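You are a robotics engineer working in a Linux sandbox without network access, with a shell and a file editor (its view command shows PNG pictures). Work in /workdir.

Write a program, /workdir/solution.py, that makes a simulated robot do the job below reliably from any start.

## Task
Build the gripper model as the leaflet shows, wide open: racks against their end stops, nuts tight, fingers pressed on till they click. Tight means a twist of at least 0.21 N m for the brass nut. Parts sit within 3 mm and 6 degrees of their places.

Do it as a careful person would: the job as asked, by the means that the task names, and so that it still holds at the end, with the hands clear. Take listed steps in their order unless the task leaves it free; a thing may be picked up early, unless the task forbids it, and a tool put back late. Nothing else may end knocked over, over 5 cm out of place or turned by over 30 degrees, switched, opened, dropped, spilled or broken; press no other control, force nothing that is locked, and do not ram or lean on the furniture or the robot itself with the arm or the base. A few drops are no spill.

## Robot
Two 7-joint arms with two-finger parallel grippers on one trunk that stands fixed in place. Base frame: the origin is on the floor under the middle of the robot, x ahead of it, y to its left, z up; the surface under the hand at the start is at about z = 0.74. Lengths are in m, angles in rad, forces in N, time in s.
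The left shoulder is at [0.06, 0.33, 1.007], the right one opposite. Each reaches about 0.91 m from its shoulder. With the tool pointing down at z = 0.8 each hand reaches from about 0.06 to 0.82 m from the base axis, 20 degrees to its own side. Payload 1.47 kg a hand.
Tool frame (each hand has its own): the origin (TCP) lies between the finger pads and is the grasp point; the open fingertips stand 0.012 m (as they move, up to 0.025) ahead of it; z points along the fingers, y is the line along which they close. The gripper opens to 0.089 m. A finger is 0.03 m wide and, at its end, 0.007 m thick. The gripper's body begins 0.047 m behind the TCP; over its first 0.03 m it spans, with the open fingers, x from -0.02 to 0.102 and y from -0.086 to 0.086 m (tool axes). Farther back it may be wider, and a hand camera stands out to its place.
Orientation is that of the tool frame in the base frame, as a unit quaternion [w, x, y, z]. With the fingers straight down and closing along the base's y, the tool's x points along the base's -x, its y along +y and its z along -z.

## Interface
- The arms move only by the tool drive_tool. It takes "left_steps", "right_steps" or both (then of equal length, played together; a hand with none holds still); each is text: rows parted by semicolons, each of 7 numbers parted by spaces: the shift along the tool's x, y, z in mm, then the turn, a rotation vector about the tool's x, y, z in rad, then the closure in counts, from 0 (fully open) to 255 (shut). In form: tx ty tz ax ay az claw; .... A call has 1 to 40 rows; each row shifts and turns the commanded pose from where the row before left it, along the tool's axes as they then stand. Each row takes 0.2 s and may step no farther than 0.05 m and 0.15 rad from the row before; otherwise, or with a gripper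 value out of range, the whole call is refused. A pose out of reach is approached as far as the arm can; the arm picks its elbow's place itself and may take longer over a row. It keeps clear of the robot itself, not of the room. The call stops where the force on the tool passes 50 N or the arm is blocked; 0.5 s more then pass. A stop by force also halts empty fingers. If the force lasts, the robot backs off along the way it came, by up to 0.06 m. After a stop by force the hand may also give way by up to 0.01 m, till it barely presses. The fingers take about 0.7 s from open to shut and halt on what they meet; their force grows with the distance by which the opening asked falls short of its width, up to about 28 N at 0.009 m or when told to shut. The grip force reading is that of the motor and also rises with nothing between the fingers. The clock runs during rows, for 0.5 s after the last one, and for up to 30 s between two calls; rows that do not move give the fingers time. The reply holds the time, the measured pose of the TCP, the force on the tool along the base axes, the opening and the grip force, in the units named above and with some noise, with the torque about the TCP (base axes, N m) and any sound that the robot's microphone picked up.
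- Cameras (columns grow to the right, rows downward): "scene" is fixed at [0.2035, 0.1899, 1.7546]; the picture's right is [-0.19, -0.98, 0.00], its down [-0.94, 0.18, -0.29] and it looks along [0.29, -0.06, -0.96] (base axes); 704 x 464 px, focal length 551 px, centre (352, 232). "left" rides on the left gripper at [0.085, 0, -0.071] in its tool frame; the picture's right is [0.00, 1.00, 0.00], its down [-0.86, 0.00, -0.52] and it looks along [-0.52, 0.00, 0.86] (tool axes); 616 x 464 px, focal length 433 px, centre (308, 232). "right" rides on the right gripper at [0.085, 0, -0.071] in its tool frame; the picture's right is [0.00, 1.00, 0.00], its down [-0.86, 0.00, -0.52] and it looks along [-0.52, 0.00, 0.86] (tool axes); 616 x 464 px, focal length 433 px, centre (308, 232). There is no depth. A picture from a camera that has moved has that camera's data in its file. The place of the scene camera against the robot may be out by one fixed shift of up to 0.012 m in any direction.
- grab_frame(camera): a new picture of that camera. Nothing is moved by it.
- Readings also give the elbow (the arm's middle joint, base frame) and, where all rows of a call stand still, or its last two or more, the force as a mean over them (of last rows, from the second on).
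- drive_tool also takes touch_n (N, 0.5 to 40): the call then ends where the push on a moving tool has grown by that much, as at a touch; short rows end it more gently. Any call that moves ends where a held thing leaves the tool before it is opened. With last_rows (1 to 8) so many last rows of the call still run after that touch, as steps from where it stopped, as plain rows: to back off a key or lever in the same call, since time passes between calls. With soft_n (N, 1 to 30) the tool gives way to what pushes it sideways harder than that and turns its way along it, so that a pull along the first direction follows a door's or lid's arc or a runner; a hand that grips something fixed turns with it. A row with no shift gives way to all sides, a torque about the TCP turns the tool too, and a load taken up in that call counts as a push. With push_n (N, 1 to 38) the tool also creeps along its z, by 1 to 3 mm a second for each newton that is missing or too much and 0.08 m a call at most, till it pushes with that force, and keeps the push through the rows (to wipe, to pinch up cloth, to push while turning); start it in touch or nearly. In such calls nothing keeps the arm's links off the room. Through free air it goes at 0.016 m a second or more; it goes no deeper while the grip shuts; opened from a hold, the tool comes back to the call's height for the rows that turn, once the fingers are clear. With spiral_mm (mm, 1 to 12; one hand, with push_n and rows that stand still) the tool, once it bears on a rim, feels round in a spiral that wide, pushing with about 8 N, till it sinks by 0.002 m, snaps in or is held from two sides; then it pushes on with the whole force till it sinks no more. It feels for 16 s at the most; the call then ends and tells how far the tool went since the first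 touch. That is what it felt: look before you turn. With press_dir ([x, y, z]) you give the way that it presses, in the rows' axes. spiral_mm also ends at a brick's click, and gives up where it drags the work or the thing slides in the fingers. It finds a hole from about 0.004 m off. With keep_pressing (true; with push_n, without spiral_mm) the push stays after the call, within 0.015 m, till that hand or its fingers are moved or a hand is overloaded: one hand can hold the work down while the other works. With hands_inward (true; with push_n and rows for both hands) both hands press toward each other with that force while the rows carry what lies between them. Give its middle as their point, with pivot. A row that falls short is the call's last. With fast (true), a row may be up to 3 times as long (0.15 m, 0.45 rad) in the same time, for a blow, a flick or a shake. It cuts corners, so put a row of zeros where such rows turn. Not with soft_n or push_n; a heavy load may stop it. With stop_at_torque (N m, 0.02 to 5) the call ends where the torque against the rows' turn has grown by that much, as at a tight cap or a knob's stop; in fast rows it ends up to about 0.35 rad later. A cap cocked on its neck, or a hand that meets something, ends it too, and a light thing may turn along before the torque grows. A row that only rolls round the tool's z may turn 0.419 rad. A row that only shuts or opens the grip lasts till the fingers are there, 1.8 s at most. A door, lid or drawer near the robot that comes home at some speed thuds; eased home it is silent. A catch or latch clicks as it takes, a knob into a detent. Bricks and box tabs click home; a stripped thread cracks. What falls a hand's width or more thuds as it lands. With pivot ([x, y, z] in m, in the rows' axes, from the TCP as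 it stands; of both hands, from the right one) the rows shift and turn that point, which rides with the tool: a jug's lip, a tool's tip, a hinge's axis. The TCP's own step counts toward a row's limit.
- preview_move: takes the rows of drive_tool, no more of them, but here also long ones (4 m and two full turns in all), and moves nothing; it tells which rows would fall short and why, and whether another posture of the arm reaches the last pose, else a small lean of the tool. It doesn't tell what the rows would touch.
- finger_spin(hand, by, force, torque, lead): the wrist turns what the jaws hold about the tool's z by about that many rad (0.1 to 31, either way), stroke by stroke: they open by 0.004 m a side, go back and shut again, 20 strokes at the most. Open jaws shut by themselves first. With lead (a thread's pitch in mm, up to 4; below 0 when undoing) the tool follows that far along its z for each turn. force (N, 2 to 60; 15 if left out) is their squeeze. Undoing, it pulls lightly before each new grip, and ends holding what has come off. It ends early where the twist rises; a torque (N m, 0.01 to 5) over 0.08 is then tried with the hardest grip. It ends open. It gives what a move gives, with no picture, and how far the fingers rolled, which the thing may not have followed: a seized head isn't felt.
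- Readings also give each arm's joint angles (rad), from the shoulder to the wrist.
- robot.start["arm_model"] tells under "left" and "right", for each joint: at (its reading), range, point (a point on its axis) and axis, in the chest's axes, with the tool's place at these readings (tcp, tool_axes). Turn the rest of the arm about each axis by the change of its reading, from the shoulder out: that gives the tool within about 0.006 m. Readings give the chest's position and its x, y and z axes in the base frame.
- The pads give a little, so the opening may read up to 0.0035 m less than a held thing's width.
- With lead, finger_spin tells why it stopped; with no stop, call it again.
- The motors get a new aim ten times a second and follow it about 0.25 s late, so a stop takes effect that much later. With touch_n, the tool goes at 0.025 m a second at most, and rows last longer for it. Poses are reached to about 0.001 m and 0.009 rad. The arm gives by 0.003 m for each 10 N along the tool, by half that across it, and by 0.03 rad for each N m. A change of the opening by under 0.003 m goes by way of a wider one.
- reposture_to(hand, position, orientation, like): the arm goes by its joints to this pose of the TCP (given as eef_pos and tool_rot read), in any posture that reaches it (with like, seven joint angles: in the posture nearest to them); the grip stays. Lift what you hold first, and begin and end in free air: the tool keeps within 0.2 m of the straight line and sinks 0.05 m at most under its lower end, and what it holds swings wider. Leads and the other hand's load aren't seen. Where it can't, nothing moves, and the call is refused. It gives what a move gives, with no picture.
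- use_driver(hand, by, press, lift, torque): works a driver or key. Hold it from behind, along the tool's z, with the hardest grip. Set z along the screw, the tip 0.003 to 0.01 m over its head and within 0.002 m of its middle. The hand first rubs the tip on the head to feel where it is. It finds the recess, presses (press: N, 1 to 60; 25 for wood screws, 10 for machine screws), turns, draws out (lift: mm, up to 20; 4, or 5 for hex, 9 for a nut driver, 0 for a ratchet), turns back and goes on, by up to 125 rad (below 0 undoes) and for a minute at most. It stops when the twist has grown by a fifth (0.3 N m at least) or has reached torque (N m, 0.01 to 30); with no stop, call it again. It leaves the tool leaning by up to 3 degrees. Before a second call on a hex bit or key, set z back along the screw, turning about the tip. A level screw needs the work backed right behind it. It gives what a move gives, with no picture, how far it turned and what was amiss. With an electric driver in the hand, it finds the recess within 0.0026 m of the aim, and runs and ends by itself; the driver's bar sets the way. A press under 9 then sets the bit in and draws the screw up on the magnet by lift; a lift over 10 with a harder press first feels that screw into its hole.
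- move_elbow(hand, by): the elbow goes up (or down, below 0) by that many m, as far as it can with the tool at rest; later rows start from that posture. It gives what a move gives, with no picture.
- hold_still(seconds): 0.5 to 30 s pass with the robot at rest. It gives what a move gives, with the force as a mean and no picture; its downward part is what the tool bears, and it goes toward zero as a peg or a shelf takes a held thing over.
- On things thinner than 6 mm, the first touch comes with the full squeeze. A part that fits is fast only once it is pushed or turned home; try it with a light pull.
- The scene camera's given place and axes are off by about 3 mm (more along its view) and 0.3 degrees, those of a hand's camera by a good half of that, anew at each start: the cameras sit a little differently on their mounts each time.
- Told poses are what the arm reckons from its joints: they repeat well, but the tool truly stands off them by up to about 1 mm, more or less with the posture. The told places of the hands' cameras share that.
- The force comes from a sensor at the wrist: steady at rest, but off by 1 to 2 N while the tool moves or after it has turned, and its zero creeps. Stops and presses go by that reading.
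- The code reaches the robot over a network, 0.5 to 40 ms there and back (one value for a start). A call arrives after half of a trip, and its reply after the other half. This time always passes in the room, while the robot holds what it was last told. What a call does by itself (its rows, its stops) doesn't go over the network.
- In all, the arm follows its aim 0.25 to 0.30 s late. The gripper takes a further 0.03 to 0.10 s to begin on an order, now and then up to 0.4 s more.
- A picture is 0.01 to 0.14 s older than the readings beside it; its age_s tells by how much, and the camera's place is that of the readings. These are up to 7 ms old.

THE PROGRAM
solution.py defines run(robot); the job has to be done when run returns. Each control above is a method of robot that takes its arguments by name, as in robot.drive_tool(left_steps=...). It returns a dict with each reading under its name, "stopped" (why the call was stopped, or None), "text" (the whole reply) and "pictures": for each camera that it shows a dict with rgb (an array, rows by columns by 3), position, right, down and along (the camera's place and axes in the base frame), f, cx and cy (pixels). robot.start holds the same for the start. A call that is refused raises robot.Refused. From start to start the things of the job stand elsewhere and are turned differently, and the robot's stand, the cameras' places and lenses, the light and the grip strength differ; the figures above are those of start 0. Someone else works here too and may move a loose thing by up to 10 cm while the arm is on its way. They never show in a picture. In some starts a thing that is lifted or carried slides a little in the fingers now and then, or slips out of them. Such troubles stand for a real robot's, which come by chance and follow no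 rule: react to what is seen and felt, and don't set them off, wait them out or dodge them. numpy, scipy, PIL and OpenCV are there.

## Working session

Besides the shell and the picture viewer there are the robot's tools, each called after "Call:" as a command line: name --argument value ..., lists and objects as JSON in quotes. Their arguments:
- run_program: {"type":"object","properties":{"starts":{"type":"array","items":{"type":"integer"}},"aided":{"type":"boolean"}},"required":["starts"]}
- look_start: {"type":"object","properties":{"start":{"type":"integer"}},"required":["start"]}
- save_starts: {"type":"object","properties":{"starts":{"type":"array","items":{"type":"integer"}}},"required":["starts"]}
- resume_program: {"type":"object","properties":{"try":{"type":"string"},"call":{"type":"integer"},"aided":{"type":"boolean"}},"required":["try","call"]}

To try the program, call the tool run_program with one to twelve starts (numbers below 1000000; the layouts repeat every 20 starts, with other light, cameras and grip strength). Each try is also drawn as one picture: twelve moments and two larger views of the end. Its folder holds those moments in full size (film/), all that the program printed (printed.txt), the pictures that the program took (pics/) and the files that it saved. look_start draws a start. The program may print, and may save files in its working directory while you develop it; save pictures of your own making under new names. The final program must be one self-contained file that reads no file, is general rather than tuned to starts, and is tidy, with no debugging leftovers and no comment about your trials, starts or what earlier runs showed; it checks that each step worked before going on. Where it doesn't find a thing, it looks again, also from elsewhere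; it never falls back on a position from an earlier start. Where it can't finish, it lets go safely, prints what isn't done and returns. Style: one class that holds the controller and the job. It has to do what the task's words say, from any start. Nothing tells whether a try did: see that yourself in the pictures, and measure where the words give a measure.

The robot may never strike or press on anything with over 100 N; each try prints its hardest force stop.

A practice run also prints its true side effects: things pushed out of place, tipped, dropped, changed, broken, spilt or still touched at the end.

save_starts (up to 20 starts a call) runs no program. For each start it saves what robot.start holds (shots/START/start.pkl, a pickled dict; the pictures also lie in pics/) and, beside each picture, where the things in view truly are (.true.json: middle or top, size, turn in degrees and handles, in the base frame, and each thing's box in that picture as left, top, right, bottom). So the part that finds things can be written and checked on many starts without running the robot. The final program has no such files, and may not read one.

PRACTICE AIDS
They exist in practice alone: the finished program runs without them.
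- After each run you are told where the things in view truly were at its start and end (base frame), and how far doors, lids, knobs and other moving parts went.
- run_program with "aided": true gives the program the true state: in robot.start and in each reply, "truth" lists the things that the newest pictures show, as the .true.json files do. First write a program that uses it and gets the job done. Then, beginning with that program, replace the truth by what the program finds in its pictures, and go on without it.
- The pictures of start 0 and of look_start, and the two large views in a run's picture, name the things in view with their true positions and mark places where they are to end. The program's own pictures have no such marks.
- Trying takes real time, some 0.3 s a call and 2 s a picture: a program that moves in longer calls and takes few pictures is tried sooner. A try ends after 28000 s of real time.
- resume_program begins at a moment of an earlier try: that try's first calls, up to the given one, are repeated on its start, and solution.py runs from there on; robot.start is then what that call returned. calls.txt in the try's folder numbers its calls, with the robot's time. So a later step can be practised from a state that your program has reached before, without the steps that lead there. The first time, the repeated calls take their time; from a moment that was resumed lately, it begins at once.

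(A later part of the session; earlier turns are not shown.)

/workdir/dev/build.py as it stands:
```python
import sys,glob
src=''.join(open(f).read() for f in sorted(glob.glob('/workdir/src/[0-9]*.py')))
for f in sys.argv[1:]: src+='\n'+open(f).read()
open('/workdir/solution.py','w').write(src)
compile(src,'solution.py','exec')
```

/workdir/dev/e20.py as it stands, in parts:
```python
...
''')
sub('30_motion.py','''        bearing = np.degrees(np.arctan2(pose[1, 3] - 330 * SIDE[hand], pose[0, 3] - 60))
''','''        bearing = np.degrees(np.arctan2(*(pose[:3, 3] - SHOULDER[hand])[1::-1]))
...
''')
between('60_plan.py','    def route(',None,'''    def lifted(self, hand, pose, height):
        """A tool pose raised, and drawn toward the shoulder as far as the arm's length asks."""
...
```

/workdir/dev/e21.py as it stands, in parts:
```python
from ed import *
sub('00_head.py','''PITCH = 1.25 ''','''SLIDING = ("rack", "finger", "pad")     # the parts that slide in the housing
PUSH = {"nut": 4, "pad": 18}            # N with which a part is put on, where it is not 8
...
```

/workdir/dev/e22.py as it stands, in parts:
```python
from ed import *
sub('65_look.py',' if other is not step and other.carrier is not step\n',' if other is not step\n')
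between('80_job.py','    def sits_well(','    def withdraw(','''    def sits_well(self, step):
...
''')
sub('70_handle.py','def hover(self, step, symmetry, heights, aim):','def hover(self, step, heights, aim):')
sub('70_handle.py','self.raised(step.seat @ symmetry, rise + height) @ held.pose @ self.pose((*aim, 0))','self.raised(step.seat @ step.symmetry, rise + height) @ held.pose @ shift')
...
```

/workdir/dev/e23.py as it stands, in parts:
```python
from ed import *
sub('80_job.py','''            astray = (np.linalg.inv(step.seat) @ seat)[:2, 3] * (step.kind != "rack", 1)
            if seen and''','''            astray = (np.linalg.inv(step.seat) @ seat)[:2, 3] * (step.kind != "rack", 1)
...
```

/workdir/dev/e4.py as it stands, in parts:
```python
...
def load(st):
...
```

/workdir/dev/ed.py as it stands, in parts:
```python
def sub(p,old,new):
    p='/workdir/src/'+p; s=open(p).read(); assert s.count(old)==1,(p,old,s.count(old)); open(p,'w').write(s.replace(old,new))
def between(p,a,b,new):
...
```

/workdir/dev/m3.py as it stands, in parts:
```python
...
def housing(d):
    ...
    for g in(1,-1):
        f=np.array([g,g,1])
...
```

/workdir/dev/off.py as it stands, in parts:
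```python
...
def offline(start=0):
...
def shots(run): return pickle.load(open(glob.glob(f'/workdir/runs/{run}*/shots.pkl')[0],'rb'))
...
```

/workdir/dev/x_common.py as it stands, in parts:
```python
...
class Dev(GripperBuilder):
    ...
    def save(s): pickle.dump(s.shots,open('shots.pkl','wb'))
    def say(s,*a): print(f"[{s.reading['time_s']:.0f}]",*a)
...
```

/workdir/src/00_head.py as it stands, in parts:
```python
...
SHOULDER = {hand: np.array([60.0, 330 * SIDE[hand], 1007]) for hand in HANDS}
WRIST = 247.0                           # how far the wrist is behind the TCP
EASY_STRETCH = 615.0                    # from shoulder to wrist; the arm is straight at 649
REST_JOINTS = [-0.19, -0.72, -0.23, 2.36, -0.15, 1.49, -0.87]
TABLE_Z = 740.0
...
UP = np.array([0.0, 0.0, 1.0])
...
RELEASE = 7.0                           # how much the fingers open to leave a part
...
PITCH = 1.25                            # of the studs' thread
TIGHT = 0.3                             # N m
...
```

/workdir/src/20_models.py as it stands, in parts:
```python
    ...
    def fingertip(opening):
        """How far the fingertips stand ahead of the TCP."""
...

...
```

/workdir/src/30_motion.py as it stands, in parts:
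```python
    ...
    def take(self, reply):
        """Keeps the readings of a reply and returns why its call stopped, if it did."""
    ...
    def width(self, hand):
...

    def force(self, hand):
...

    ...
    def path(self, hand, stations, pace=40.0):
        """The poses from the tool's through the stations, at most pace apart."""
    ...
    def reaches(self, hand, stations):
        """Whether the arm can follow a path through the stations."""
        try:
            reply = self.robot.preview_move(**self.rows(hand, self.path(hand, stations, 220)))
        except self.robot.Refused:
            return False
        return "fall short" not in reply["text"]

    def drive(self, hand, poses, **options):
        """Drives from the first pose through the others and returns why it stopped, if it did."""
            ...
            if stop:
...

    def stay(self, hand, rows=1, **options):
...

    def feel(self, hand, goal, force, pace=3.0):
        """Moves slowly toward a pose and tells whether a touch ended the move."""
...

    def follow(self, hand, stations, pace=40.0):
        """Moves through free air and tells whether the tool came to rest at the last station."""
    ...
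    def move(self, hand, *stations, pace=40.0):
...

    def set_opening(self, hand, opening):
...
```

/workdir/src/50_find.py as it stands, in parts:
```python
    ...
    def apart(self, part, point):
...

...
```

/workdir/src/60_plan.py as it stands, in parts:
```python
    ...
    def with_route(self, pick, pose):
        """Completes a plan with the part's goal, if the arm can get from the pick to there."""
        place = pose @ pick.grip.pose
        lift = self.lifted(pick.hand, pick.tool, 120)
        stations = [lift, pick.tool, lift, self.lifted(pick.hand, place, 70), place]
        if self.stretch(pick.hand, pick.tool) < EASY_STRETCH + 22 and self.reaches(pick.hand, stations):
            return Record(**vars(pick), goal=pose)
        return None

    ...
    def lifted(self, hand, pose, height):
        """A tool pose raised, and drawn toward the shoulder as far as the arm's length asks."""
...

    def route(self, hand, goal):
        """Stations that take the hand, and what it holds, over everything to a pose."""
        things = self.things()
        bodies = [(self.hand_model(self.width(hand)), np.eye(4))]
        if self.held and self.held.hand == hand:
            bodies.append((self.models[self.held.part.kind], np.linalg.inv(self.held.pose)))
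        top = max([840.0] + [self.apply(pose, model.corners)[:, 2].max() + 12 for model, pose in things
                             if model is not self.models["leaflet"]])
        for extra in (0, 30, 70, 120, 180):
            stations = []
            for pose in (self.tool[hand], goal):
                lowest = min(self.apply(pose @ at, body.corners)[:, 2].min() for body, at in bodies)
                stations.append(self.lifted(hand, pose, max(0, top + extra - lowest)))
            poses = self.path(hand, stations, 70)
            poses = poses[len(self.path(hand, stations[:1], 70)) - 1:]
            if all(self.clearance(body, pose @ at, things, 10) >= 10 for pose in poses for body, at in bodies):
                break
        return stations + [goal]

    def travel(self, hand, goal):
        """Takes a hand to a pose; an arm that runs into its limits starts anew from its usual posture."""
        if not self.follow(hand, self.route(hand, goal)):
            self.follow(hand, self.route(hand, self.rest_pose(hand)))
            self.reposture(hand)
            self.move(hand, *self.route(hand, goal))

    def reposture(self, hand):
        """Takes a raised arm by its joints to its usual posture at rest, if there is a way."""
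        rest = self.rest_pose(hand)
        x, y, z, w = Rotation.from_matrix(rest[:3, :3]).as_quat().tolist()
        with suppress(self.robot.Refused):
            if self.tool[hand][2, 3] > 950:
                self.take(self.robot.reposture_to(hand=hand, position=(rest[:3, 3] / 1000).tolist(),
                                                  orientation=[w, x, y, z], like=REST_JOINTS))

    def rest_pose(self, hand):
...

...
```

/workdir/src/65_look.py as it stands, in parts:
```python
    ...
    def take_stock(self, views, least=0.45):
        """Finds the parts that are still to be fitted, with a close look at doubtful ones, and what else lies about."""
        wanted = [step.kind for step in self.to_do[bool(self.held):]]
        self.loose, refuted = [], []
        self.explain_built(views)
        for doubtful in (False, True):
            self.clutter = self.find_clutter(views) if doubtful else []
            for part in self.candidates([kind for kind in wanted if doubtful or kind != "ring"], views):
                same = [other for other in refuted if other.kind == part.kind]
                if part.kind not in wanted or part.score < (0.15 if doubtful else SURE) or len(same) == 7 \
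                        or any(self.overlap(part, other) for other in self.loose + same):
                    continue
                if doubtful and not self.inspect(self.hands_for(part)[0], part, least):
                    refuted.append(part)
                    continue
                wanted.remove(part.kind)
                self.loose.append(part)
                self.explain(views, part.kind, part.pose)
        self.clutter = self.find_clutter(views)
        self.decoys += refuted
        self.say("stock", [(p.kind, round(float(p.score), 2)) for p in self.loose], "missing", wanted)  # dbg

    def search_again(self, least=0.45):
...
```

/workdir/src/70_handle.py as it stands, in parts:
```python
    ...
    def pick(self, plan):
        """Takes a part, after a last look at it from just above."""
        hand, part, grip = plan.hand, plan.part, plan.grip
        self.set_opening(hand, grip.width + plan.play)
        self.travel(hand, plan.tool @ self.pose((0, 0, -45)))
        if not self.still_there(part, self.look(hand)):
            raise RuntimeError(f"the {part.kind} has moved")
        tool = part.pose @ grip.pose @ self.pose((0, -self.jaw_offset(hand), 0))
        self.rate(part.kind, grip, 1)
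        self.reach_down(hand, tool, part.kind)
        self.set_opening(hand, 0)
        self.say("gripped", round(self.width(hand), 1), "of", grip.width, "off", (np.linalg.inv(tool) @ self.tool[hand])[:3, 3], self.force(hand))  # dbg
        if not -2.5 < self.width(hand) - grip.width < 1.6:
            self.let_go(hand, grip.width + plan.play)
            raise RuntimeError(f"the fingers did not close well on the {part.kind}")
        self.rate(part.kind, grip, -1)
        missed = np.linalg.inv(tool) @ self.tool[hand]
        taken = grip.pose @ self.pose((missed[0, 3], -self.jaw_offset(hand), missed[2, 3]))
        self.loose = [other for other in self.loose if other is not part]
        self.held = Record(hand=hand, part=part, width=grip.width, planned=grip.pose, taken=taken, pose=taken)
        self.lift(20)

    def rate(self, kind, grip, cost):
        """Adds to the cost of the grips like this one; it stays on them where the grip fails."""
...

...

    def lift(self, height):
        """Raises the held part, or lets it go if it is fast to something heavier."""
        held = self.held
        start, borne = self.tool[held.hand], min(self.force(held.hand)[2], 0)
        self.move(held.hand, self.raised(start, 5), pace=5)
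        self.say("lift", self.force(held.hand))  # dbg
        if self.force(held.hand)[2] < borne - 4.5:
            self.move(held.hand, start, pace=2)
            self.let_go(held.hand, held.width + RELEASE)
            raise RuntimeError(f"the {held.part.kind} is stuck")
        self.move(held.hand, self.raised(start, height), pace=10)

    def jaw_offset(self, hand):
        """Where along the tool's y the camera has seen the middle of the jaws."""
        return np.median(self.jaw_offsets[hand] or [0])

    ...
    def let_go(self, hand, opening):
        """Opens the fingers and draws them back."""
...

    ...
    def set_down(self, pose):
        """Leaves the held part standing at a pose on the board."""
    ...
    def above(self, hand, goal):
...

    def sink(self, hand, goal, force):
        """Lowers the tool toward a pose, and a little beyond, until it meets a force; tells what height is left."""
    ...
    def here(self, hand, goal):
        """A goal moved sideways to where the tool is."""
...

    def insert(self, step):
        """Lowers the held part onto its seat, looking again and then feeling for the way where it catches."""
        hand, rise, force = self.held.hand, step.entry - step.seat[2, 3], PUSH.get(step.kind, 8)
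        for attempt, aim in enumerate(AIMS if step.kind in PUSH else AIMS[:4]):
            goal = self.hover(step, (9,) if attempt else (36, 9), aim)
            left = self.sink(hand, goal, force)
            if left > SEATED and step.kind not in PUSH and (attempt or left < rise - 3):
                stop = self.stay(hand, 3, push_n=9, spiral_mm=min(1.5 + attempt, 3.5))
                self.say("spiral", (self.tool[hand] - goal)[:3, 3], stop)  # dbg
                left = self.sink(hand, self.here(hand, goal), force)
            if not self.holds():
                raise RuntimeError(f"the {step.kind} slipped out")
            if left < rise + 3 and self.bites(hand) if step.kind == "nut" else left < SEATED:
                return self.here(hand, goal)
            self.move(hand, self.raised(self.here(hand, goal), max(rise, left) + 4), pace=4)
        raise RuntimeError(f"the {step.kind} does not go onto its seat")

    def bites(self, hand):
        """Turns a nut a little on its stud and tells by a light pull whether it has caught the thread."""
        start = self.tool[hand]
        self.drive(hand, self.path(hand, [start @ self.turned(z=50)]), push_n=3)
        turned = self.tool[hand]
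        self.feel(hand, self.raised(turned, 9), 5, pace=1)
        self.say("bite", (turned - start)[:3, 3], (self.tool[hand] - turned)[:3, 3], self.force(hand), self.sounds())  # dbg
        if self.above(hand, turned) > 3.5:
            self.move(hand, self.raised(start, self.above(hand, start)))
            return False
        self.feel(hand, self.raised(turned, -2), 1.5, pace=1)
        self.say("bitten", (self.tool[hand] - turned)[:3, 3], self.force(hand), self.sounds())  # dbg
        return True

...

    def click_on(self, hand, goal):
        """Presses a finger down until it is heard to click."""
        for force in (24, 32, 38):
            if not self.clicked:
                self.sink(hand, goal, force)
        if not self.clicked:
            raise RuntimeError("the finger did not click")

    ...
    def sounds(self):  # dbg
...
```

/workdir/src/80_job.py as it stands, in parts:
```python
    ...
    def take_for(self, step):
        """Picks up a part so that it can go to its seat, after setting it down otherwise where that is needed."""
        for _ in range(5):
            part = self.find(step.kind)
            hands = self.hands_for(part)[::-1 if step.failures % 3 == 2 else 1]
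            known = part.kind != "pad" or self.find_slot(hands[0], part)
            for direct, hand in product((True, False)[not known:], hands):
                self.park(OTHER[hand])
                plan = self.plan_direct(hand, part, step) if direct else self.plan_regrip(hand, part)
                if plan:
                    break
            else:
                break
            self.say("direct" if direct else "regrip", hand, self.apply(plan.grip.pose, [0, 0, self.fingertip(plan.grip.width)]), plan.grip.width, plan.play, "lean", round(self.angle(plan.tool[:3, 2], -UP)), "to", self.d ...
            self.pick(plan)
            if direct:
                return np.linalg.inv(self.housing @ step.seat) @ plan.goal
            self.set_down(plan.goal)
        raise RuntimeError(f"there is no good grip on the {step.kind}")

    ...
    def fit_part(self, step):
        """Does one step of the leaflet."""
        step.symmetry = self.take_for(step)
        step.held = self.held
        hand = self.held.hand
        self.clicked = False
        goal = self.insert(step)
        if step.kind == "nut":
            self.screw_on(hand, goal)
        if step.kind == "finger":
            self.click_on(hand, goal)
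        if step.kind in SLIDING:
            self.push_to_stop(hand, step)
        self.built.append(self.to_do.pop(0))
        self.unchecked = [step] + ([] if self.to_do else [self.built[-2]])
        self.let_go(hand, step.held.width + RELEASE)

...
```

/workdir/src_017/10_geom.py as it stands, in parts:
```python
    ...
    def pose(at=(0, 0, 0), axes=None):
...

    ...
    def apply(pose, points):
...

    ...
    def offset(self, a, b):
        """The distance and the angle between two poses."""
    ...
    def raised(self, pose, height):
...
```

```bash
cd /workdir/dev; python3 - <<'E'
from ed import *
# --- reach near the shoulders, retracing
sub('00_head.py','REST_JOINTS =','CRAMPED = 190.0                         # a wrist stays this far from both shoulders\nREST_JOINTS =')
sub('30_motion.py','''        """Whether the arm can follow a path through the stations."""
''','''        """Whether the arm can follow a path through the stations."""
        wrists = [self.apply(pose, -WRIST * UP) for pose in stations]
        if min(np.linalg.norm(wrist - shoulder) for wrist in wrists for shoulder in SHOULDER.values()) < CRAMPED:
            return False
''')
sub('60_plan.py','''        lift = self.lifted(pick.hand, pick.tool, 120)
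        stations = [lift, pick.tool, lift, self.lifted(pick.hand, place, 70), place]
''','''        before = pick.tool @ self.pose((0, 0, -45))
        stations = [self.lifted(pick.hand, before, 70), before, pick.tool, self.lifted(pick.hand, pick.tool, 120),
                    self.lifted(pick.hand, place, 70), place]
''')
between('60_plan.py','    def travel(self','    def reposture','''    def go(self, hand, goal):
        """Tells whether a hand got to a pose over everything; if not, it has gone back the way it came."""
        stations = self.route(hand, goal)
        poses = self.path(hand, stations)[len(self.path(hand, stations[:1])) - 1:]
        if self.follow(hand, stations):
            return True
        self.follow(hand, poses[np.argmin([max(self.offset(pose, self.tool[hand])) for pose in poses])::-1])
        return False

    def travel(self, hand, goal):
        """Takes a hand to a pose; an arm that runs into its limits starts anew from its usual posture."""
        if not self.go(hand, goal):
            self.go(hand, self.rest_pose(hand))
            self.reposture(hand)
            if not self.go(hand, goal):
                raise RuntimeError(f"the {hand} arm cannot get where it is needed")

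''')
# --- light pull
between('70_handle.py','    def lift(self','    def jaw_offset','''    def is_fast(self, hand):
        """Pulls lightly on what a hand holds, twice, and tells whether it stays where it is."""
        start = self.tool[hand]
        fast = all(self.feel(hand, self.raised(start, 8), 5, pace=1) and self.above(hand, start) < 3.5 for _ in range(2))
        self.say("pull", fast, (self.tool[hand] - start)[:3, 3], self.force(hand))  # dbg
        return fast

    def lift(self, height):
        """Raises the held part, or lets it go if it is fast to something heavier."""
        held = self.held
        start = self.tool[held.hand]
        if self.is_fast(held.hand):
            self.let_go(held.hand, held.width + RELEASE)
            raise RuntimeError(f"the {held.part.kind} is stuck")
        self.move(held.hand, self.raised(start, height), pace=10)

''')
sub('70_handle.py','''taken=taken, pose=taken)
        self.lift(20)
''','''taken=taken, pose=taken)
''')
sub('70_handle.py','''        """Takes a part, after''','''        """Grips a part, after''')
sub('70_handle.py','''        self.rate(part.kind, grip, 1)
''','')
sub('70_handle.py','''        self.set_opening(hand, grip.width + plan.play)
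        self.travel(''','''        self.rate(part.kind, grip, 1)
        self.set_opening(hand, grip.width + plan.play)
        self.travel(''')
between('70_handle.py','        turned = self.tool[hand]\n','    def click_on','''        if self.is_fast(hand):
            return True
        self.move(hand, self.raised(start, self.above(hand, start)))
        return False

    def grip_low(self, goal):
        """Moves the fingers down a nut on its stud, so that they keep it while it spins; returns the new goal."""
        held = self.held
        drop = self.apply(held.pose, self.fingertip(held.width) * UP)[2] - 2.5
        if drop < 1:
            return goal
        self.set_opening(held.hand, held.width + RELEASE)
        self.feel(held.hand, self.raised(self.tool[held.hand], -drop), 3, pace=1)
        self.set_opening(held.hand, 0)
        held.pose = held.taken = self.raised(held.pose, -drop)
        self.say("lower grip", round(drop, 1), self.width(held.hand), self.force(held.hand))  # dbg
        return self.raised(goal, -drop)

    def screw_on(self, hand, goal):
        """Spins a nut down its stud and tightens it; one that does not run down is undone again."""
        held, self.held = self.held, None
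        rolled = 0
        for _ in range(4):
            stop = str(self.take(self.robot.finger_spin(hand=hand, by=31, lead=PITCH, torque=TIGHT)))
            rolled += self.reading["fingers rolled"]
            self.say("spin", (self.tool[hand] - goal)[:3, 3], self.force(hand), self.sounds())  # dbg
            if "torque asked for" in stop or "nothing" in stop or self.above(hand, goal) < -3:
                break
        if "torque asked for" in stop and (rolled > 26 or self.above(hand, goal) < 3.5):
            return
        for _ in range(0 if "nothing" in stop else 4):
            self.take(self.robot.finger_spin(hand=hand, by=-31, lead=-PITCH, force=40))
            self.say("undo", (self.tool[hand] - goal)[:3, 3], self.width(hand), self.sounds())  # dbg
            if self.width(hand) < held.width + 1.6:
                self.held = held
                break
        else:
            self.let_go(hand, held.width + RELEASE)
        raise RuntimeError("the nut did not run down its stud")

''')
sub('70_handle.py','''        if not self.clicked:
            raise''','''        if not self.clicked and not self.is_fast(hand):
            raise''')
sub('70_handle.py','"""Presses a finger down until it is heard to click."""','"""Presses a finger down until it is heard to click, or else is felt to hold."""')
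sub('70_handle.py','''.kind, 8)
        for attempt''','''.kind, 8)
        goal = self.housing @ step.seat @ step.symmetry @ self.held.pose
        if np.linalg.norm((goal - self.tool[hand])[:2, 3]) < 4 and self.is_fast(hand):
            self.sink(hand, self.here(hand, goal), force)
            return self.here(hand, goal)
        self.lift(20)
        for attempt''')
sub('70_handle.py','''        """Lowers the held part onto its seat, looking again and then feeling for the way where it catches."""''',
'''        """Brings the gripped part onto its seat, looking again and then feeling for the way where it catches.

        A part that is already fast there is only pressed on.
        """''')
sub('80_job.py','''            self.set_down(plan.goal)
''','''            self.lift(20)
            self.set_down(plan.goal)
''')
sub('80_job.py','self.screw_on(hand, goal)','self.screw_on(hand, self.grip_low(goal))')
sub('80_job.py','"""Picks up a part so','"""Grips a part so')
sub('80_job.py','''        for _ in range(5):
            part = self.find''','''        for count in range(5):
            part = self.find''')
sub('80_job.py','''            for direct, hand in product((True, False)[not known:], hands):''','''            ways = (False, True) if count == 0 and step.failures in (3, 6) else (True, False)
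            for direct, hand in product(ways if known else (False,), hands):''')
sub('80_job.py','''            if self.held and self.held.hand == hand:
                self.lift(45)
            elif tool[2, 3] < 900:
                self.move(hand, tool @ self.pose((0, 0, -45)), pace=8)''','''            if tool[2, 3] < 920 and self.held and self.held.hand == hand:
                self.lift(45)
            elif tool[2, 3] < 900:
                self.follow(hand, [tool @ self.pose((0, 0, -45))], pace=8)''')
sub('65_look.py','''        self.decoys += refuted
''','''        self.decoys += refuted
        self.loose.sort(key=lambda part: self.apart(part, self.housing[:3, 3]) > 100)
''')
E
cat > q6.py <<'E'
from off import *
b=offline()
import re
for d in sorted(glob.glob('../runs/02[235]*')):
    S=pickle.load(open(d+'/shots.pkl','rb'))
    o=[]
    for s in S:
        w=b.apply(s['tool'],-WRIST*UP); dd=min(np.linalg.norm(w-x) for x in SHOULDER.values())
        if dd<240: o.append((s['tag'],round(dd)))
    print(d,o)
E
python3 q6.py; sed -n '/def insert/,/def bites/p' ../src/70_handle.py
```

```text
../runs/022_start62 [('pick nut', 168)]
../runs/022_start64 [('inspect nut', 223), ('pick nut', 222)]
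../runs/022_start72 []
../runs/022_start81 [('inspect nut', 215), ('inspect nut', 220), ('inspect nut', 217), ('inspect bar', 193), ('inspect bar', 203), ('inspect nut', 235), ('inspect nut', 234), ('inspect nut', 234), ('inspect nut', 224), ('inspect nut', 226), ('inspect nut', 232), ('inspect nut', 218), ('inspect nut', 225), ('inspect nut', 232), ('inspect nut', 225), ('inspect nut', 234), ('set_down nut', 222)]
../runs/023_start66 [('inspect nut', 238), ('inspect nut', 239), ('inspect nut', 203), ('inspect nut', 214), ('inspect nut', 212), ('pick nut', 235), ('inspect nut', 233), ('inspect nut', 180), ('inspect nut', 224), ('pick nut', 204), ('pick pad', 176), ('pick pad', 220), ('set_down pad', 238), ('pick pad', 223)]
../runs/023_start69 []
../runs/023_start75 []
../runs/023_start76 [('inspect ring', 234), ('inspect nut', 239)]
../runs/025_start71 []
../runs/025_start74 []
../runs/025_start77 []
../runs/025_start79 []
    def insert(self, step):
        """Brings the gripped part onto its seat, looking again and then feeling for the way where it catches.

        A part that is already fast there is only pressed on.
        """
        hand, rise, force = self.held.hand, step.entry - step.seat[2, 3], PUSH.get(step.kind, 8)
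        goal = self.housing @ step.seat @ step.symmetry @ self.held.pose
        if np.linalg.norm((goal - self.tool[hand])[:2, 3]) < 4 and self.is_fast(hand):
            self.sink(hand, self.here(hand, goal), force)
            return self.here(hand, goal)
        self.lift(20)
        for attempt, aim in enumerate(AIMS if step.kind in PUSH else AIMS[:4]):
            goal = self.hover(step, (9,) if attempt else (36, 9), aim)
            left = self.sink(hand, goal, force)
            if left > SEATED and step.kind not in PUSH and (attempt or left < rise - 3):
                stop = self.stay(hand, 3, push_n=9, spiral_mm=min(1.5 + attempt, 3.5))
                self.say("spiral", (self.tool[hand] - goal)[:3, 3], stop)  # dbg
                left = self.sink(hand, self.here(hand, goal), force)
            if not self.holds():
                raise RuntimeError(f"the {step.kind} slipped out")
            if left < rise + 3 and self.bites(hand) if step.kind == "nut" else left < SEATED:
                return self.here(hand, goal)
            self.move(hand, self.raised(self.here(hand, goal), max(rise, left) + 4), pace=4)
        raise RuntimeError(f"the {step.kind} does not go onto its seat")

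    def bites(self, hand):
```

```bash
cd /workdir/dev; sed -i 's/^CRAMPED = 190.0/CRAMPED = 170.0/' ../src/00_head.py; cat > x_drop.py <<'E'
class Dropper(Dev):
    """dev only: lets parts go on purpose, to exercise the recovery"""
    def travel(s,hand,goal):
        if s.held and s.held.hand==hand and not getattr(s.held,'tested',0):
            s.held.tested=1
            if s.rng.random()<s.p:
                poses=s.path(hand,s.route(hand,goal)); k=s.rng.integers(2,len(poses))
                s.drive(hand,poses[:k+1]); s.set_opening(hand,s.held.width+10); s.stay(hand,3); s.set_opening(hand,0)
                s.say('INJECT drop',s.held.part.kind,k,len(poses),s.apply(np.linalg.inv(s.housing),s.tool[hand][:3,3]).round())
                raise RuntimeError('injected drop')
        super().travel(hand,goal)
    def screw_on(s,hand,goal):
        if s.rng.random()<s.p:
            s.take(s.robot.finger_spin(hand=hand,by=float(s.rng.uniform(2,20)),lead=PITCH,torque=TIGHT)); s.say('INJECT nut lost')
            s.let_go(hand,s.held.width+RELEASE); raise RuntimeError('injected nut loss')
        super().screw_on(hand,goal)
def run(robot):
    b=Dropper(robot)
    h=[t for t in robot.start['truth'] if t['name']=='gripper housing'][0]['centre']
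    b.rng=np.random.default_rng(int(h[0]*1000)+SEED); b.p=0 if any(abs(h[0]-x)<.002 and abs(h[1]-y)<.002 for x,y in PLAIN) else P
    print('injection',b.p)
    try: b.run()
    finally: b.save()
E
echo "SEED=0; P=0.3; PLAIN=[(0.448,0.094),(0.438,0.138)]" > x_cfg.py; cd ..; python3 dev/build.py dev/x_common.py dev/x_drop.py dev/x_cfg.py
cp -r src src_025
```

```text
(no output)
```

Call:
run_program --starts '[77,79,83,85]' --aided true

```text
start 77: the program ran to its end; ended at 1013 s after 460 calls; force stops 0; side effects: none; picture: runs/026_start77/film.png
truly, at the start (base frame, m): gripper housing middle [0.448, 0.094, 0.791], turned 4.0 degrees; thrust ring middle [0.4, 0.362, 0.756], turned 43.0 degrees; pinion middle [0.387, -0.073, 0.76], turned 13.0 degrees; cover plate middle [0.619, -0.034, 0.756], turned -46.0 degrees; guide bar middle [0.586, 0.38, 0.759], turned 128.0 degrees; gear rack middle [0.538, 0.26, 0.77], turned -88.0 degrees; finger pad middle [0.333, 0.267, 0.751], turned -52.0 degrees; guide bar middle [0.557, -0.246, 0.76], turned -177.0 degrees; gear rack middle [0.538, -0.16, 0.77], turned 87.0 degrees; finger pad middle [0.393, -0.298, 0.751], turned 99.0 degrees; brass nut middle [0.335, 0.337, 0.747], turned -75.0 degrees; gripper finger middle [0.461, 0.311, 0.777], turned -95.0 degrees; brass nut middle [0.316, -0.232, 0.747], turned 58.0 degrees; gripper finger middle [0.383, -0.206, 0.777], turned 155.0 degrees; gripper kit board middle [0.5, 0.05, 0.746], turned -90.0 degrees
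truly, at the end (base frame, m): gripper housing middle [0.448, 0.095, 0.791], turned 4.0 degrees; pinion middle [0.448, 0.094, 0.814], turned 3.0 degrees; cover plate middle [0.448, 0.095, 0.818], turned 4.0 degrees; guide bar middle [0.45, 0.051, 0.806], turned -177.0 degrees; gear rack middle [0.461, 0.107, 0.816], turned -176.0 degrees; finger pad middle [0.476, 0.096, 0.869], turned -178.0 degrees; guide bar middle [0.445, 0.138, 0.806], turned -176.0 degrees; gear rack middle [0.435, 0.083, 0.816], turned 4.0 degrees; finger pad middle [0.42, 0.093, 0.869], turned -178.0 degrees; brass nut middle [0.445, 0.138, 0.83], turned 91.0 degrees; gripper finger middle [0.49, 0.097, 0.849], turned -177.0 degrees; brass nut middle [0.451, 0.051, 0.83], turned -1.0 degrees; gripper finger middle [0.406, 0.092, 0.849], turned 3.0 degrees; yellow plug middle [0.578, 0.427, 0.746], turned -178.0 degrees; yellow lead middle [0.595, 0.545, 0.742]; yellow plug middle [0.612, 0.427, 0.746], turned -18.0 degrees
.01] 0.6
[927] track [-1.43  0.36 -0.11] [448.1   94.69 798.06] yaw 3.6 tilt 0.1 0.67 1
[927] measure finger [-42.44   0.4   26.05] yaw -1.2 tilt 0.0 [0.78 0.4  0.31 0.31]
[929] hold [-0.71 -0.    0.6 ] 0.61 free [-0.56  0.    0.7 ] [-0.    1.59 -0.  ] 0.56
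[929] track [ 0.01  0.05 -0.17] [448.15  94.7  798.23] yaw 3.7 tilt 0.3 0.66 1
[929] measure finger [-42.46   0.44  26.05] yaw -1.3 tilt 0.0 [0.77 0.4  0.33 0.32]
[930] hover [0.47 0.46 0.58]
[933] sink 18 [ 0.27  0.86 -0.72] [-1.8 -2.6 11. ] [-0.15, 0.09, -0.01] []
[934] eased [ 0.27  0.66 -0.72] [-0.9 -1.4  6.7]
[935] eased [ 0.17  0.36 -0.72] [ 0.  -0.5  3.5]
[936] eased [-0.03  0.06 -0.72] [1.  0.6 2.2]
[937] pushed 0.8 -1.7 []
[940] track [-0.05 -0.07  0.23] [448.09  94.64 798.  ] yaw 3.7 tilt 0.3 0.65 1
[940] measure finger [-42.54   0.52  26.05] yaw -0.8 tilt 0.0 [0.85 0.52 0.56 0.35]
[940] measure pad [-27.89   0.21  60.05] yaw -1.4 tilt 0.0 [0.62]
[940] slide pad 0.0
[940] DONE pad
[954] inspect left pad 0.63 0.67 [331.93 267.37 739.94] yaw 126.7 tilt 0.0
[966] slot [0.99 0.97 1.03 0.6 ] 4 True [ 0. -1. -0.  1.]
[966] direct left [-0.  -0.  14.5] 14 16 lean 0 to [475.56  96.55 858.03] yaw 3.7 tilt 0.3
[971] pre [0.4 0.6] 0.65
[974] gripped 14.1 of 14 off [0.28 0.32 0.54] [-0.2  0.2  0. ]
[977] pull False [-0.5  0.2  8.2] [-0.1  0.  -0.2]
[983] hold [-0.88  0.09  1.19] 0.55 free [-1.32  0.44  1.61] [ 0.01 -0.51  0.06] 0.59
[983] track [-1.33  0.55  0.56] [447.45  95.93 797.43] yaw 3.0 tilt 0.1 0.59 1
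[983] measure finger [42.32  0.09 26.02] yaw 179.4 tilt 0.0 [0.7  0.35 0.28 0.28]
[985] hold [-0.73 -0.14  1.08] 0.57 free [-1.22 -0.17  1.44] [-0.   -0.73  0.03] 0.6
[985] track [-0.19 -0.08 -0.11] [447.53  96.12 797.54] yaw 3.0 tilt 0.2 0.59 1
[985] measure finger [42.39  0.04 26.02] yaw 179.5 tilt 0.0 [0.7  0.36 0.37 0.31]
[986] hover [ 0.42 -0.27  0.55]
[990] sink 18 [ 0.29 -1.14 -0.15] [-0.7  0.3  1. ] [0.01, 0.01, 0.0] []
[992] pushed 0.5 -1.1 []
[994] track [-0.01 -0.06 -0.06] [447.58  96.13 797.6 ] yaw 2.9 tilt 0.3 0.59 1
[994] measure finger [42.41 -0.28 26.02] yaw 179.8 tilt 0.0 [0.8  0.62 0.77 0.31]
[994] measure pad [27.72 -0.12 60.03] yaw 179.0 tilt 0.0 [0.66]
[994] slide pad 0.2
[994] DONE pad
[1008] track [-1.38 -0.91 -0.77] [448.13  94.5  798.18] yaw 3.6 tilt 0.2 0.63 1
[1008] measure finger [-42.38   0.45  26.05] yaw -0.8 tilt 0.0 [0.73 0.59 0.74 0.36]
[1008] measure pad [-27.92   0.12  60.05] yaw -0.4 tilt 0.0 [0.33]
[1008] slide pad 0.2
[1008] DONE pad
The gripper model is built.

start 79: the program ran to its end; ended at 1096 s after 540 calls; force stops 0; side effects: none; picture: runs/026_start79/film.png
truly, at the start (base frame, m): gripper housing middle [0.438, 0.138, 0.79], turned 89.0 degrees; thrust ring middle [0.37, -0.074, 0.744], turned 109.0 degrees; pinion middle [0.467, 0.004, 0.76], turned -134.0 degrees; cover plate middle [0.663, 0.148, 0.756], turned -105.0 degrees; guide bar middle [0.689, 0.389, 0.76], turned -142.0 degrees; gear rack middle [0.584, 0.325, 0.77], turned -75.0 degrees; finger pad middle [0.692, 0.002, 0.763], turned 139.0 degrees; guide bar middle [0.554, 0.119, 0.76], turned -101.0 degrees; gear rack middle [0.594, -0.189, 0.77], turned -105.0 degrees; finger pad middle [0.507, -0.136, 0.763], turned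 -99.0 degrees; brass nut middle [0.409, 0.43, 0.752], turned 37.0 degrees; gripper finger middle [0.468, 0.415, 0.777], turned 38.0 degrees; brass nut middle [0.391, -0.208, 0.753], turned 159.0 degrees; gripper finger middle [0.471, -0.213, 0.777], turned 33.0 degrees; gripper kit board middle [0.55, 0.1, 0.746], turned -90.0 degrees
truly, at the end (base frame, m): gripper housing middle [0.437, 0.138, 0.79], turned 90.0 degrees; pinion middle [0.436, 0.138, 0.813], turned -121.0 degrees; cover plate middle [0.437, 0.138, 0.817], turned -90.0 degrees; guide bar middle [0.48, 0.138, 0.806], turned 90.0 degrees; gear rack middle [0.447, 0.125, 0.815], turned 89.0 degrees; finger pad middle [0.435, 0.166, 0.867], turned -90.0 degrees; guide bar middle [0.393, 0.139, 0.804], turned -90.0 degrees; gear rack middle [0.424, 0.152, 0.814], turned -90.0 degrees; finger pad middle [0.434, 0.111, 0.867], turned 88.0 degrees; brass nut middle [0.393, 0.139, 0.828], turned -64.0 degrees; gripper finger middle [0.434, 0.096, 0.847], turned 89.0 degrees; brass nut middle [0.479, 0.138, 0.83], turned 174.0 degrees; gripper finger middle [0.435, 0.181, 0.847], turned -90.0 degrees

[1017] hold [-0.1  -0.    0.19] 0.6 free [0.26 0.   0.09] [-0.    1.99  0.14] 0.56
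[1017] track [ 0.04  0.1  -0.12] [436.04 138.34 796.9 ] yaw 89.6 tilt 2.1 0.64 1
[1017] measure finger [-42.34   0.92  26.02] yaw -1.4 tilt 0.0 [0.69 0.38 0.37 0.31]
[1018] hover [0.62 0.57 0.51]
[1021] sink 18 [-0.37  0.64 -1.2 ] [-1.8 -3.9 12.7] [-0.18, 0.08, -0.01] []
[1022] eased [-0.37  0.64 -1.1 ] [0.9 0.1 5.3]
[1023] eased [-0.27  0.54 -1.1 ] [-0.1  0.6  4. ]
[1023] eased [-0.37  0.64 -1.1 ] [-0.1 -0.1  2.6]
[1024] pushed 0.4 -1.1 []
[1027] track [-0.    0.18  0.12] [436.04 138.53 796.78] yaw 89.6 tilt 2.2 0.62 1
[1027] measure finger [-42.24   1.1   26.02] yaw -0.9 tilt 0.0 [0.83 0.52 0.55 0.35]
[1027] measure pad [-27.56   1.07  60.03] yaw -1.5 tilt 0.0 [0.7]
[1027] slide pad 0.3
[1027] DONE pad
[1038] inspect right pad 0.65 0.72 [691.11   3.18 752.17] yaw 139.7 tilt 0.0
[1054] slot [1.01 1.   0.97 0.6 ] 4 True [ 0. -1. -0.  1.]
[1058] direct right [0. 6. 3.] 14 16 lean 0 to [434.17 166.26 856.68] yaw -90.4 tilt 2.2
[1064] pre [0.3 0.1] 0.63
[1068] gripped 14.0 of 14 off [0.17 0.21 0.52] [ 0.  -0.1  0.1]
[1070] pull False [0.4 0.1 8.6] [ 0.  -0.1 -0.2]
[1077] hold [-1.13  0.01  1.81] 0.42 free [-1.23 -0.02  2.28] [ 0.    1.69 -0.01] 0.6
[1077] track [ 0.89 -0.48  1.4 ] [435.2  138.04 795.35] yaw 89.7 tilt 2.0 0.65 1
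[1077] measure finger [42.38  0.21 26.  ] yaw 179.7 tilt 0.0 [0.7  0.38 0.26 0.29]
[1078] hold [ 0.11 -0.34  0.04] 0.58 free [-0.16 -0.33  0.04] [ 0.   -1.95 -0.07] 0.65
[1078] track [ 0.03 -0.13  0.24] [435.18 137.91 795.11] yaw 89.6 tilt 1.9 0.65 1
[1078] measure finger [42.49  0.28 26.  ] yaw -180.0 tilt 0.0 [0.71 0.36 0.37 0.29]
[1080] hover [0.52 0.42 0.07]
[1083] sink 18 [ 1.18 -0.02 -0.84] [-2.  -1.9  9.5] [-0.02, 0.15, 0.03] []
[1084] eased [ 0.98 -0.12 -0.84] [-0.2 -0.1  6.6]
[1085] eased [ 0.88 -0.12 -0.74] [1.  0.7 3.9]
[1085] eased [ 0.28 -0.32 -0.54] [0.6 1.1 2.3]
[1087] pushed 1.0 -1.2 []
[1090] track [0.02 0.19 0.12] [435.17 138.11 794.99] yaw 89.7 tilt 1.9 0.62 1
[1090] measure finger [42.42  0.63 26.  ] yaw 179.4 tilt 0.0 [0.85 0.65 0.55 0.35]
[1090] measure pad [27.8   0.65 60.  ] yaw 179.7 tilt 0.0 [0.72]
[1090] slide pad 0.2
[1090] DONE pad
[1090] track [-0.01  0.03 -0.1 ] [435.17 138.14 795.09] yaw 89.6 tilt 1.9 0.62 1
[1090] measure finger [-42.05   1.17  26.02] yaw -1.1 tilt 0.0 [0.74 0.39 0.36 0.28]
[1090] measure pad [-27.34   1.17  60.03] yaw -2.8 tilt 0.0 [0.42]
[1090] slide pad 0.5
[1090] DONE pad
The gripper model is built.

start 83: the program ran to its end; ended at 2137 s after 1204 calls; force stops 0; side effects: none; picture: runs/026_start83/film.png
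truly, at the start (base frame, m): gripper housing middle [0.338, 0.076, 0.791], turned 90.0 degrees; thrust ring middle [0.216, 0.357, 0.744], turned 28.0 degrees; pinion middle [0.303, -0.173, 0.76], turned -35.0 degrees; cover plate middle [0.525, 0.017, 0.756], turned -28.0 degrees; guide bar middle [0.471, 0.241, 0.76], turned -151.0 degrees; gear rack middle [0.422, 0.358, 0.77], turned 85.0 degrees; finger pad middle [0.221, 0.076, 0.747], turned 19.0 degrees; guide bar middle [0.548, -0.231, 0.76], turned 3.0 degrees; gear rack middle [0.428, -0.149, 0.77], turned -79.0 degrees; finger pad middle [0.218, -0.046, 0.751], turned 58.0 degrees; brass nut middle [0.302, 0.39, 0.747], turned -154.0 degrees; gripper finger middle [0.345, 0.25, 0.777], turned 99.0 degrees; brass nut middle [0.238, -0.218, 0.75], turned 104.0 degrees; gripper finger middle [0.366, -0.257, 0.777], turned 21.0 degrees; gripper kit board middle [0.4, 0.05, 0.746], turned -90.0 degrees; gripper leaflet middle [0.711, 0.063, 0.873], turned -88.0 degrees
truly, at the end (base frame, m): gripper housing middle [0.338, 0.076, 0.791], turned 90.0 degrees; pinion middle [0.338, 0.076, 0.814], turned 29.0 degrees; cover plate middle [0.337, 0.077, 0.818], turned 90.0 degrees; guide bar middle [0.294, 0.077, 0.806], turned 90.0 degrees; gear rack middle [0.349, 0.063, 0.816], turned 90.0 degrees; finger pad middle [0.339, 0.104, 0.869], turned 89.0 degrees; guide bar middle [0.381, 0.077, 0.806], turned 90.0 degrees; gear rack middle [0.327, 0.09, 0.816], turned -90.0 degrees; finger pad middle [0.337, 0.049, 0.869], turned 90.0 degrees; brass nut middle [0.294, 0.076, 0.83], turned 28.0 degrees; gripper finger middle [0.337, 0.034, 0.849], turned 90.0 degrees; brass nut middle [0.381, 0.076, 0.83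], turned 26.0 degrees; gripper finger middle [0.339, 0.119, 0.849], turned -91.0 degrees; green t-shirt middle [0.59, -0.493, 0.765], its own corners (two of the hem, then the upper outer ends) [[0.628, -0.508, 0.742], [0.587, -0.458, 0.779], [0.568, -0.386, 0.758], [0.642, -0.598, 0.741]], the middle of its top edge [0.471, -0.44, 0.745], 23% lying open
-1.679, 1.264, 2.868, 0.932, 1.185, 0.85] 198 time_s: 2049.4
left_eef_pos: [0.2236, 0.0933, 0.922]
left_tool_rot: [0.031, 0.932, 0.142, 0.331]
left_wrist_force: [0.0, -0.6, -0.1]
left_torque: [0.08, -0.01, 0.05]
left_width: 0.0219
left_grasp_force: 27.9
left_joint angles: [0.243, -1.679, 1.264, 2.868, 0.932, 1.185, 0.85]
left_elbow: [-0.2359, 0
[2061] hold [-0.01 -0.07  1.21] 0.44 free [-0.61 -0.06  1.91] [-0.   -0.49  0.2 ] 0.45
[2064] set down [ 0.85 -0.25  0.31] [0.2 0.3 0.6]
[2078] inspect left pad 0.71 0.65 [429.41 251.34 751.84] yaw 80.7 tilt 0.0
[2086] slot [1.01 1.   1.03 0.6 ] 4 True [-0. -1.  0.  1.]
[2086] direct left [0. 0. 3.] 14 16 lean 0 to [337.37 103.9  858.47] yaw 90.1 tilt 0.2
[2091] pre [0.1 0.1] 0.59
[2095] gripped 14.0 of 14 off [-0.22  0.89  0.14] [0.1 0.2 0. ]
[2097] pull False [0.2 0.6 7.9] [ 0.2 -0.4  0. ]
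[2101] hold [-0.98 -0.    0.29] 0.55 free [-1.02 -0.    0.34] [ 0.   -0.01  0.  ] 0.55
[2101] track [ 0.8  -0.57  0.07] [337.98  77.09 798.31] yaw 90.0 tilt 0.2 0.62 1
[2101] measure finger [42.3  -0.93 26.  ] yaw 179.2 tilt 0.0 [0.73 0.4  0.32 0.3 ]
[2102] hold [-0.7   0.    0.11] 0.56 free [-0.63  0.    0.11] [ 0.    0.29 -0.06] 0.55
[2102] track [-0.1   0.11 -0.07] [337.88  76.98 798.39] yaw 90.0 tilt 0.2 0.58 1
[2102] measure finger [42.28 -0.92 26.  ] yaw 179.2 tilt 0.0 [0.72 0.37 0.36 0.3 ]
[2104] hover [0.06 0.05 0.03]
[2106] sink 18 [ 0.43 -0.89 13.63] [-0.3  0.3 -0.4] [-0.05, -0.04, -0.02] []
[2108] hold [-0.98  0.    0.04] 0.55 free [-0.96  0.    0.05] [ 0.    0.13 -0.06] 0.55
[2108] track [-0.21  0.14 -0.11] [337.66  76.84 798.5 ] yaw 90.0 tilt 0.3 0.57 1
[2108] measure finger [42.24 -1.1  26.  ] yaw 179.4 tilt 0.0 [0.68 0.39 0.36 0.29]
[2110] hover [ 0.03 -0.19 -0.07]
[2113] sink 18 [ 0.62 -0.62 -1.77] [-3.6  3.5 15.3] [0.12, 0.25, -0.03] []
[2114] eased [ 0.22 -0.62 -1.67] [-1.4  1.5  6.9]
[2114] eased [ 0.02 -0.62 -1.67] [-0.3  0.2  0.4]
[2116] pushed 1.1 -0.9 []
[2119] track [ 0.05 -0.38 -0.17] [337.71  77.22 798.67] yaw 90.0 tilt 0.3 0.57 1
[2119] measure finger [42.23 -1.1  26.  ] yaw 179.6 tilt 0.0 [0.79 0.61 0.51 0.31]
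[2119] measure pad [27.49 -0.55 60.  ] yaw 179.3 tilt 0.0 [0.52]
[2119] slide pad 0.4
[2119] DONE pad
[2132] track [ 0.15 -0.25 -0.15] [337.45  77.11 798.84] yaw 90.3 tilt 0.2 0.57 1
[2132] measure finger [-42.5    0.67  26.01] yaw 0.1 tilt 0.0 [0.65 0.65 0.26 0.24]
[2132] measure pad [-27.9    1.21  60.02] yaw 0.8 tilt 0.0 [0.22]
[2132] slide pad 0.1
[2132] DONE pad
The gripper model is built.

start 85: the program ran to its end; ended at 1476 s after 776 calls; force stops 0; side effects: none; picture: runs/026_start85/film.png
truly, at the start (base frame, m): gripper housing middle [0.307, -0.022, 0.791], turned 70.0 degrees; thrust ring middle [0.248, 0.305, 0.744], turned 125.0 degrees; pinion middle [0.369, -0.22, 0.76], turned 77.0 degrees; cover plate middle [0.508, -0.05, 0.756], turned -2.0 degrees; guide bar middle [0.513, 0.043, 0.76], turned 16.0 degrees; gear rack middle [0.427, 0.268, 0.77], turned 65.0 degrees; finger pad middle [0.564, 0.147, 0.751], turned 153.0 degrees; guide bar middle [0.414, -0.155, 0.76], turned 179.0 degrees; gear rack middle [0.471, -0.297, 0.77], turned -108.0 degrees; finger pad middle [0.56, -0.303, 0.751], turned -12.0 degrees; brass nut middle [0.3, 0.15, 0.759], turned 32.0 degrees; gripper finger middle [0.361, 0.211, 0.777], turned -95.0 degrees; brass nut middle [0.266, -0.273, 0.759], turned 39.0 degrees; gripper finger middle [0.348, -0.344, 0.777], turned -99.0 degrees; gripper kit board middle [0.4, -0.05, 0.746], turned -90.0 degrees; gripper leaflet middle [0.698, 0.011, 0.873], turned -90.0 degrees
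truly, at the end (base frame, m): gripper housing middle [0.308, -0.021, 0.791], turned 70.0 degrees; pinion middle [0.308, -0.021, 0.814], turned 129.0 degrees; cover plate middle [0.308, -0.021, 0.818], turned 70.0 degrees; guide bar middle [0.349, -0.036, 0.806], turned -110.0 degrees; gear rack middle [0.314, -0.037, 0.816], turned 70.0 degrees; finger pad middle [0.298, -0.047, 0.869], turned -110.0 degrees; guide bar middle [0.267, -0.007, 0.806], turned -110.0 degrees; gear rack middle [0.302, -0.005, 0.816], turned -110.0 degrees; finger pad middle [0.317, 0.005, 0.869], turned -110.0 degrees; brass nut middle [0.349, -0.036, 0.83], turned -113.0 degrees; gripper finger middle [0.322, 0.019, 0.849], turned -110.0 degrees; brass nut middle [0.267, -0.007, 0.83], turned -50.0 degrees; gripper finger middle [0.293, -0.061, 0.849], turned 70.0 degrees; yellow lead middle [0.495, 0.445, 0.742]; yellow plug middle [0.477, 0.327, 0.746], turned -11.0 degrees; yellow plug middle [0.512, 0.327, 0.746], turned -42.0 degrees
.18 -0.8 ] [-0.6  1.2  2.8]
[1325] eased [ 0.39 -0.18 -0.7 ] [-0.2  0.2  0.6]
[1326] pushed 0.6 -1.9 []
[1329] track [-0.33  0.16 -0.03] [307.44 -21.03 797.97] yaw 70.1 tilt 0.1 0.62 1
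[1329] measure finger [-42.54   0.3   26.03] yaw -0.6 tilt 0.1 [0.85 0.62 0.53 0.35]
[1329] measure pad [-28.04   0.19  60.04] yaw -0.2 tilt 0.1 [0.61]
[1329] slide pad 0.0
[1329] DONE pad
[1342] inspect right pad 0.65 0.69 [ 559.95 -303.02  740.1 ] yaw 167.8 tilt 0.0
[1352] slot [1.02 1.01 1.09 0.6 ] 4 True [-0. -1.  0.  1.]
[1352] direct right [-0.  -0.  14.5] 14 16 lean 0 to [317.16   4.92 857.92] yaw -109.9 tilt 0.1
[1356] pre [0.2 0.2] 0.65
[1359] gripped 14.1 of 14 off [-0.02  0.42  0.38] [-0.1  0.  -0.1]
[1362] pull False [-0.4  0.1  8.3] [0.2 0.  0.1]
[1369] INJECT drop pad 13 18 [-24. -85. 148.]
Trying again: injected drop.
[1399] housing [307.86 -21.41 798.  ] yaw 70.1 tilt 0.0 0.72 0.6
[1399] stock [('pad', 0.7)] missing []
[1414] inspect right pad 0.7 0.46 [387.   -78.55 762.81] yaw -130.0 tilt 90.0
[1424] slot [1.02 0.96 1.   0.6 ] 4 True [-0. -1.  0.  1.]
[1424] direct right [-0. -0. 12.] 14 16 lean 0 to [317.16   4.92 857.92] yaw 70.1 tilt 0.1
[1433] pre [0.4 0.5] 0.53
[1436] gripped 14.4 of 14 off [-0.38 -1.08 -0.54] [-0.4 -0.2  1.2]
[1439] pull False [-0.4 -0.2  7.5] [ 0.1  0.  -0.1]
[1447] hold [-0.3  -0.37  1.  ] 0.63 free [-0.24 -0.36  1.44] [ 0.    2.36 -0.03] 0.62
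[1447] track [-0.76 -0.07 -0.19] [308.13 -21.35 798.16] yaw 70.0 tilt 0.1 0.64 1
[1447] measure finger [42.5   0.25 26.02] yaw 179.9 tilt 0.0 [0.79 0.39 0.32 0.37]
[1448] hold [-0.47 -0.06  1.2 ] 0.6 free [-0.32 -0.06  1.6 ] [ 0.    2.63 -0.04] 0.59
[1448] track [-0.21  0.09  0.2 ] [308.36 -21.34 797.95] yaw 70.0 tilt 0.3 0.65 1
[1448] measure finger [42.62  0.32 26.02] yaw 179.9 tilt 0.0 [0.77 0.44 0.38 0.37]
[1450] hover [-0.02 -0.04 -0.22]
[1454] sink 18 [-0.13  0.37  0.67] [-0.1 -0.4  0.9] [-0.02, 0.02, 0.01] []
[1455] pushed 0.5 -0.9 []
[1458] track [ 0.01  0.14 -0.05] [308.4 -21.2 798. ] yaw 70.0 tilt 0.4 0.66 1
[1458] measure finger [42.63  0.38 26.02] yaw 179.9 tilt 0.0 [0.88 0.62 0.58 0.34]
[1458] measure pad [27.82  0.62 60.03] yaw -179.9 tilt 0.0 [0.66]
[1458] slide pad -0.0
[1458] DONE pad
[1471] track [ 0.41  0.25 -0.01] [307.93 -21.26 798.06] yaw 70.1 tilt 0.3 0.65 1
[1471] measure finger [-42.43   0.54  26.03] yaw -0.5 tilt 0.1 [0.79 0.54 0.79 0.5 ]
[1471] measure pad [-27.74   0.64  60.04] yaw -0.2 tilt 0.1 [0.5]
[1471] slide pad 0.1
[1471] DONE pad
The gripper model is built.
```

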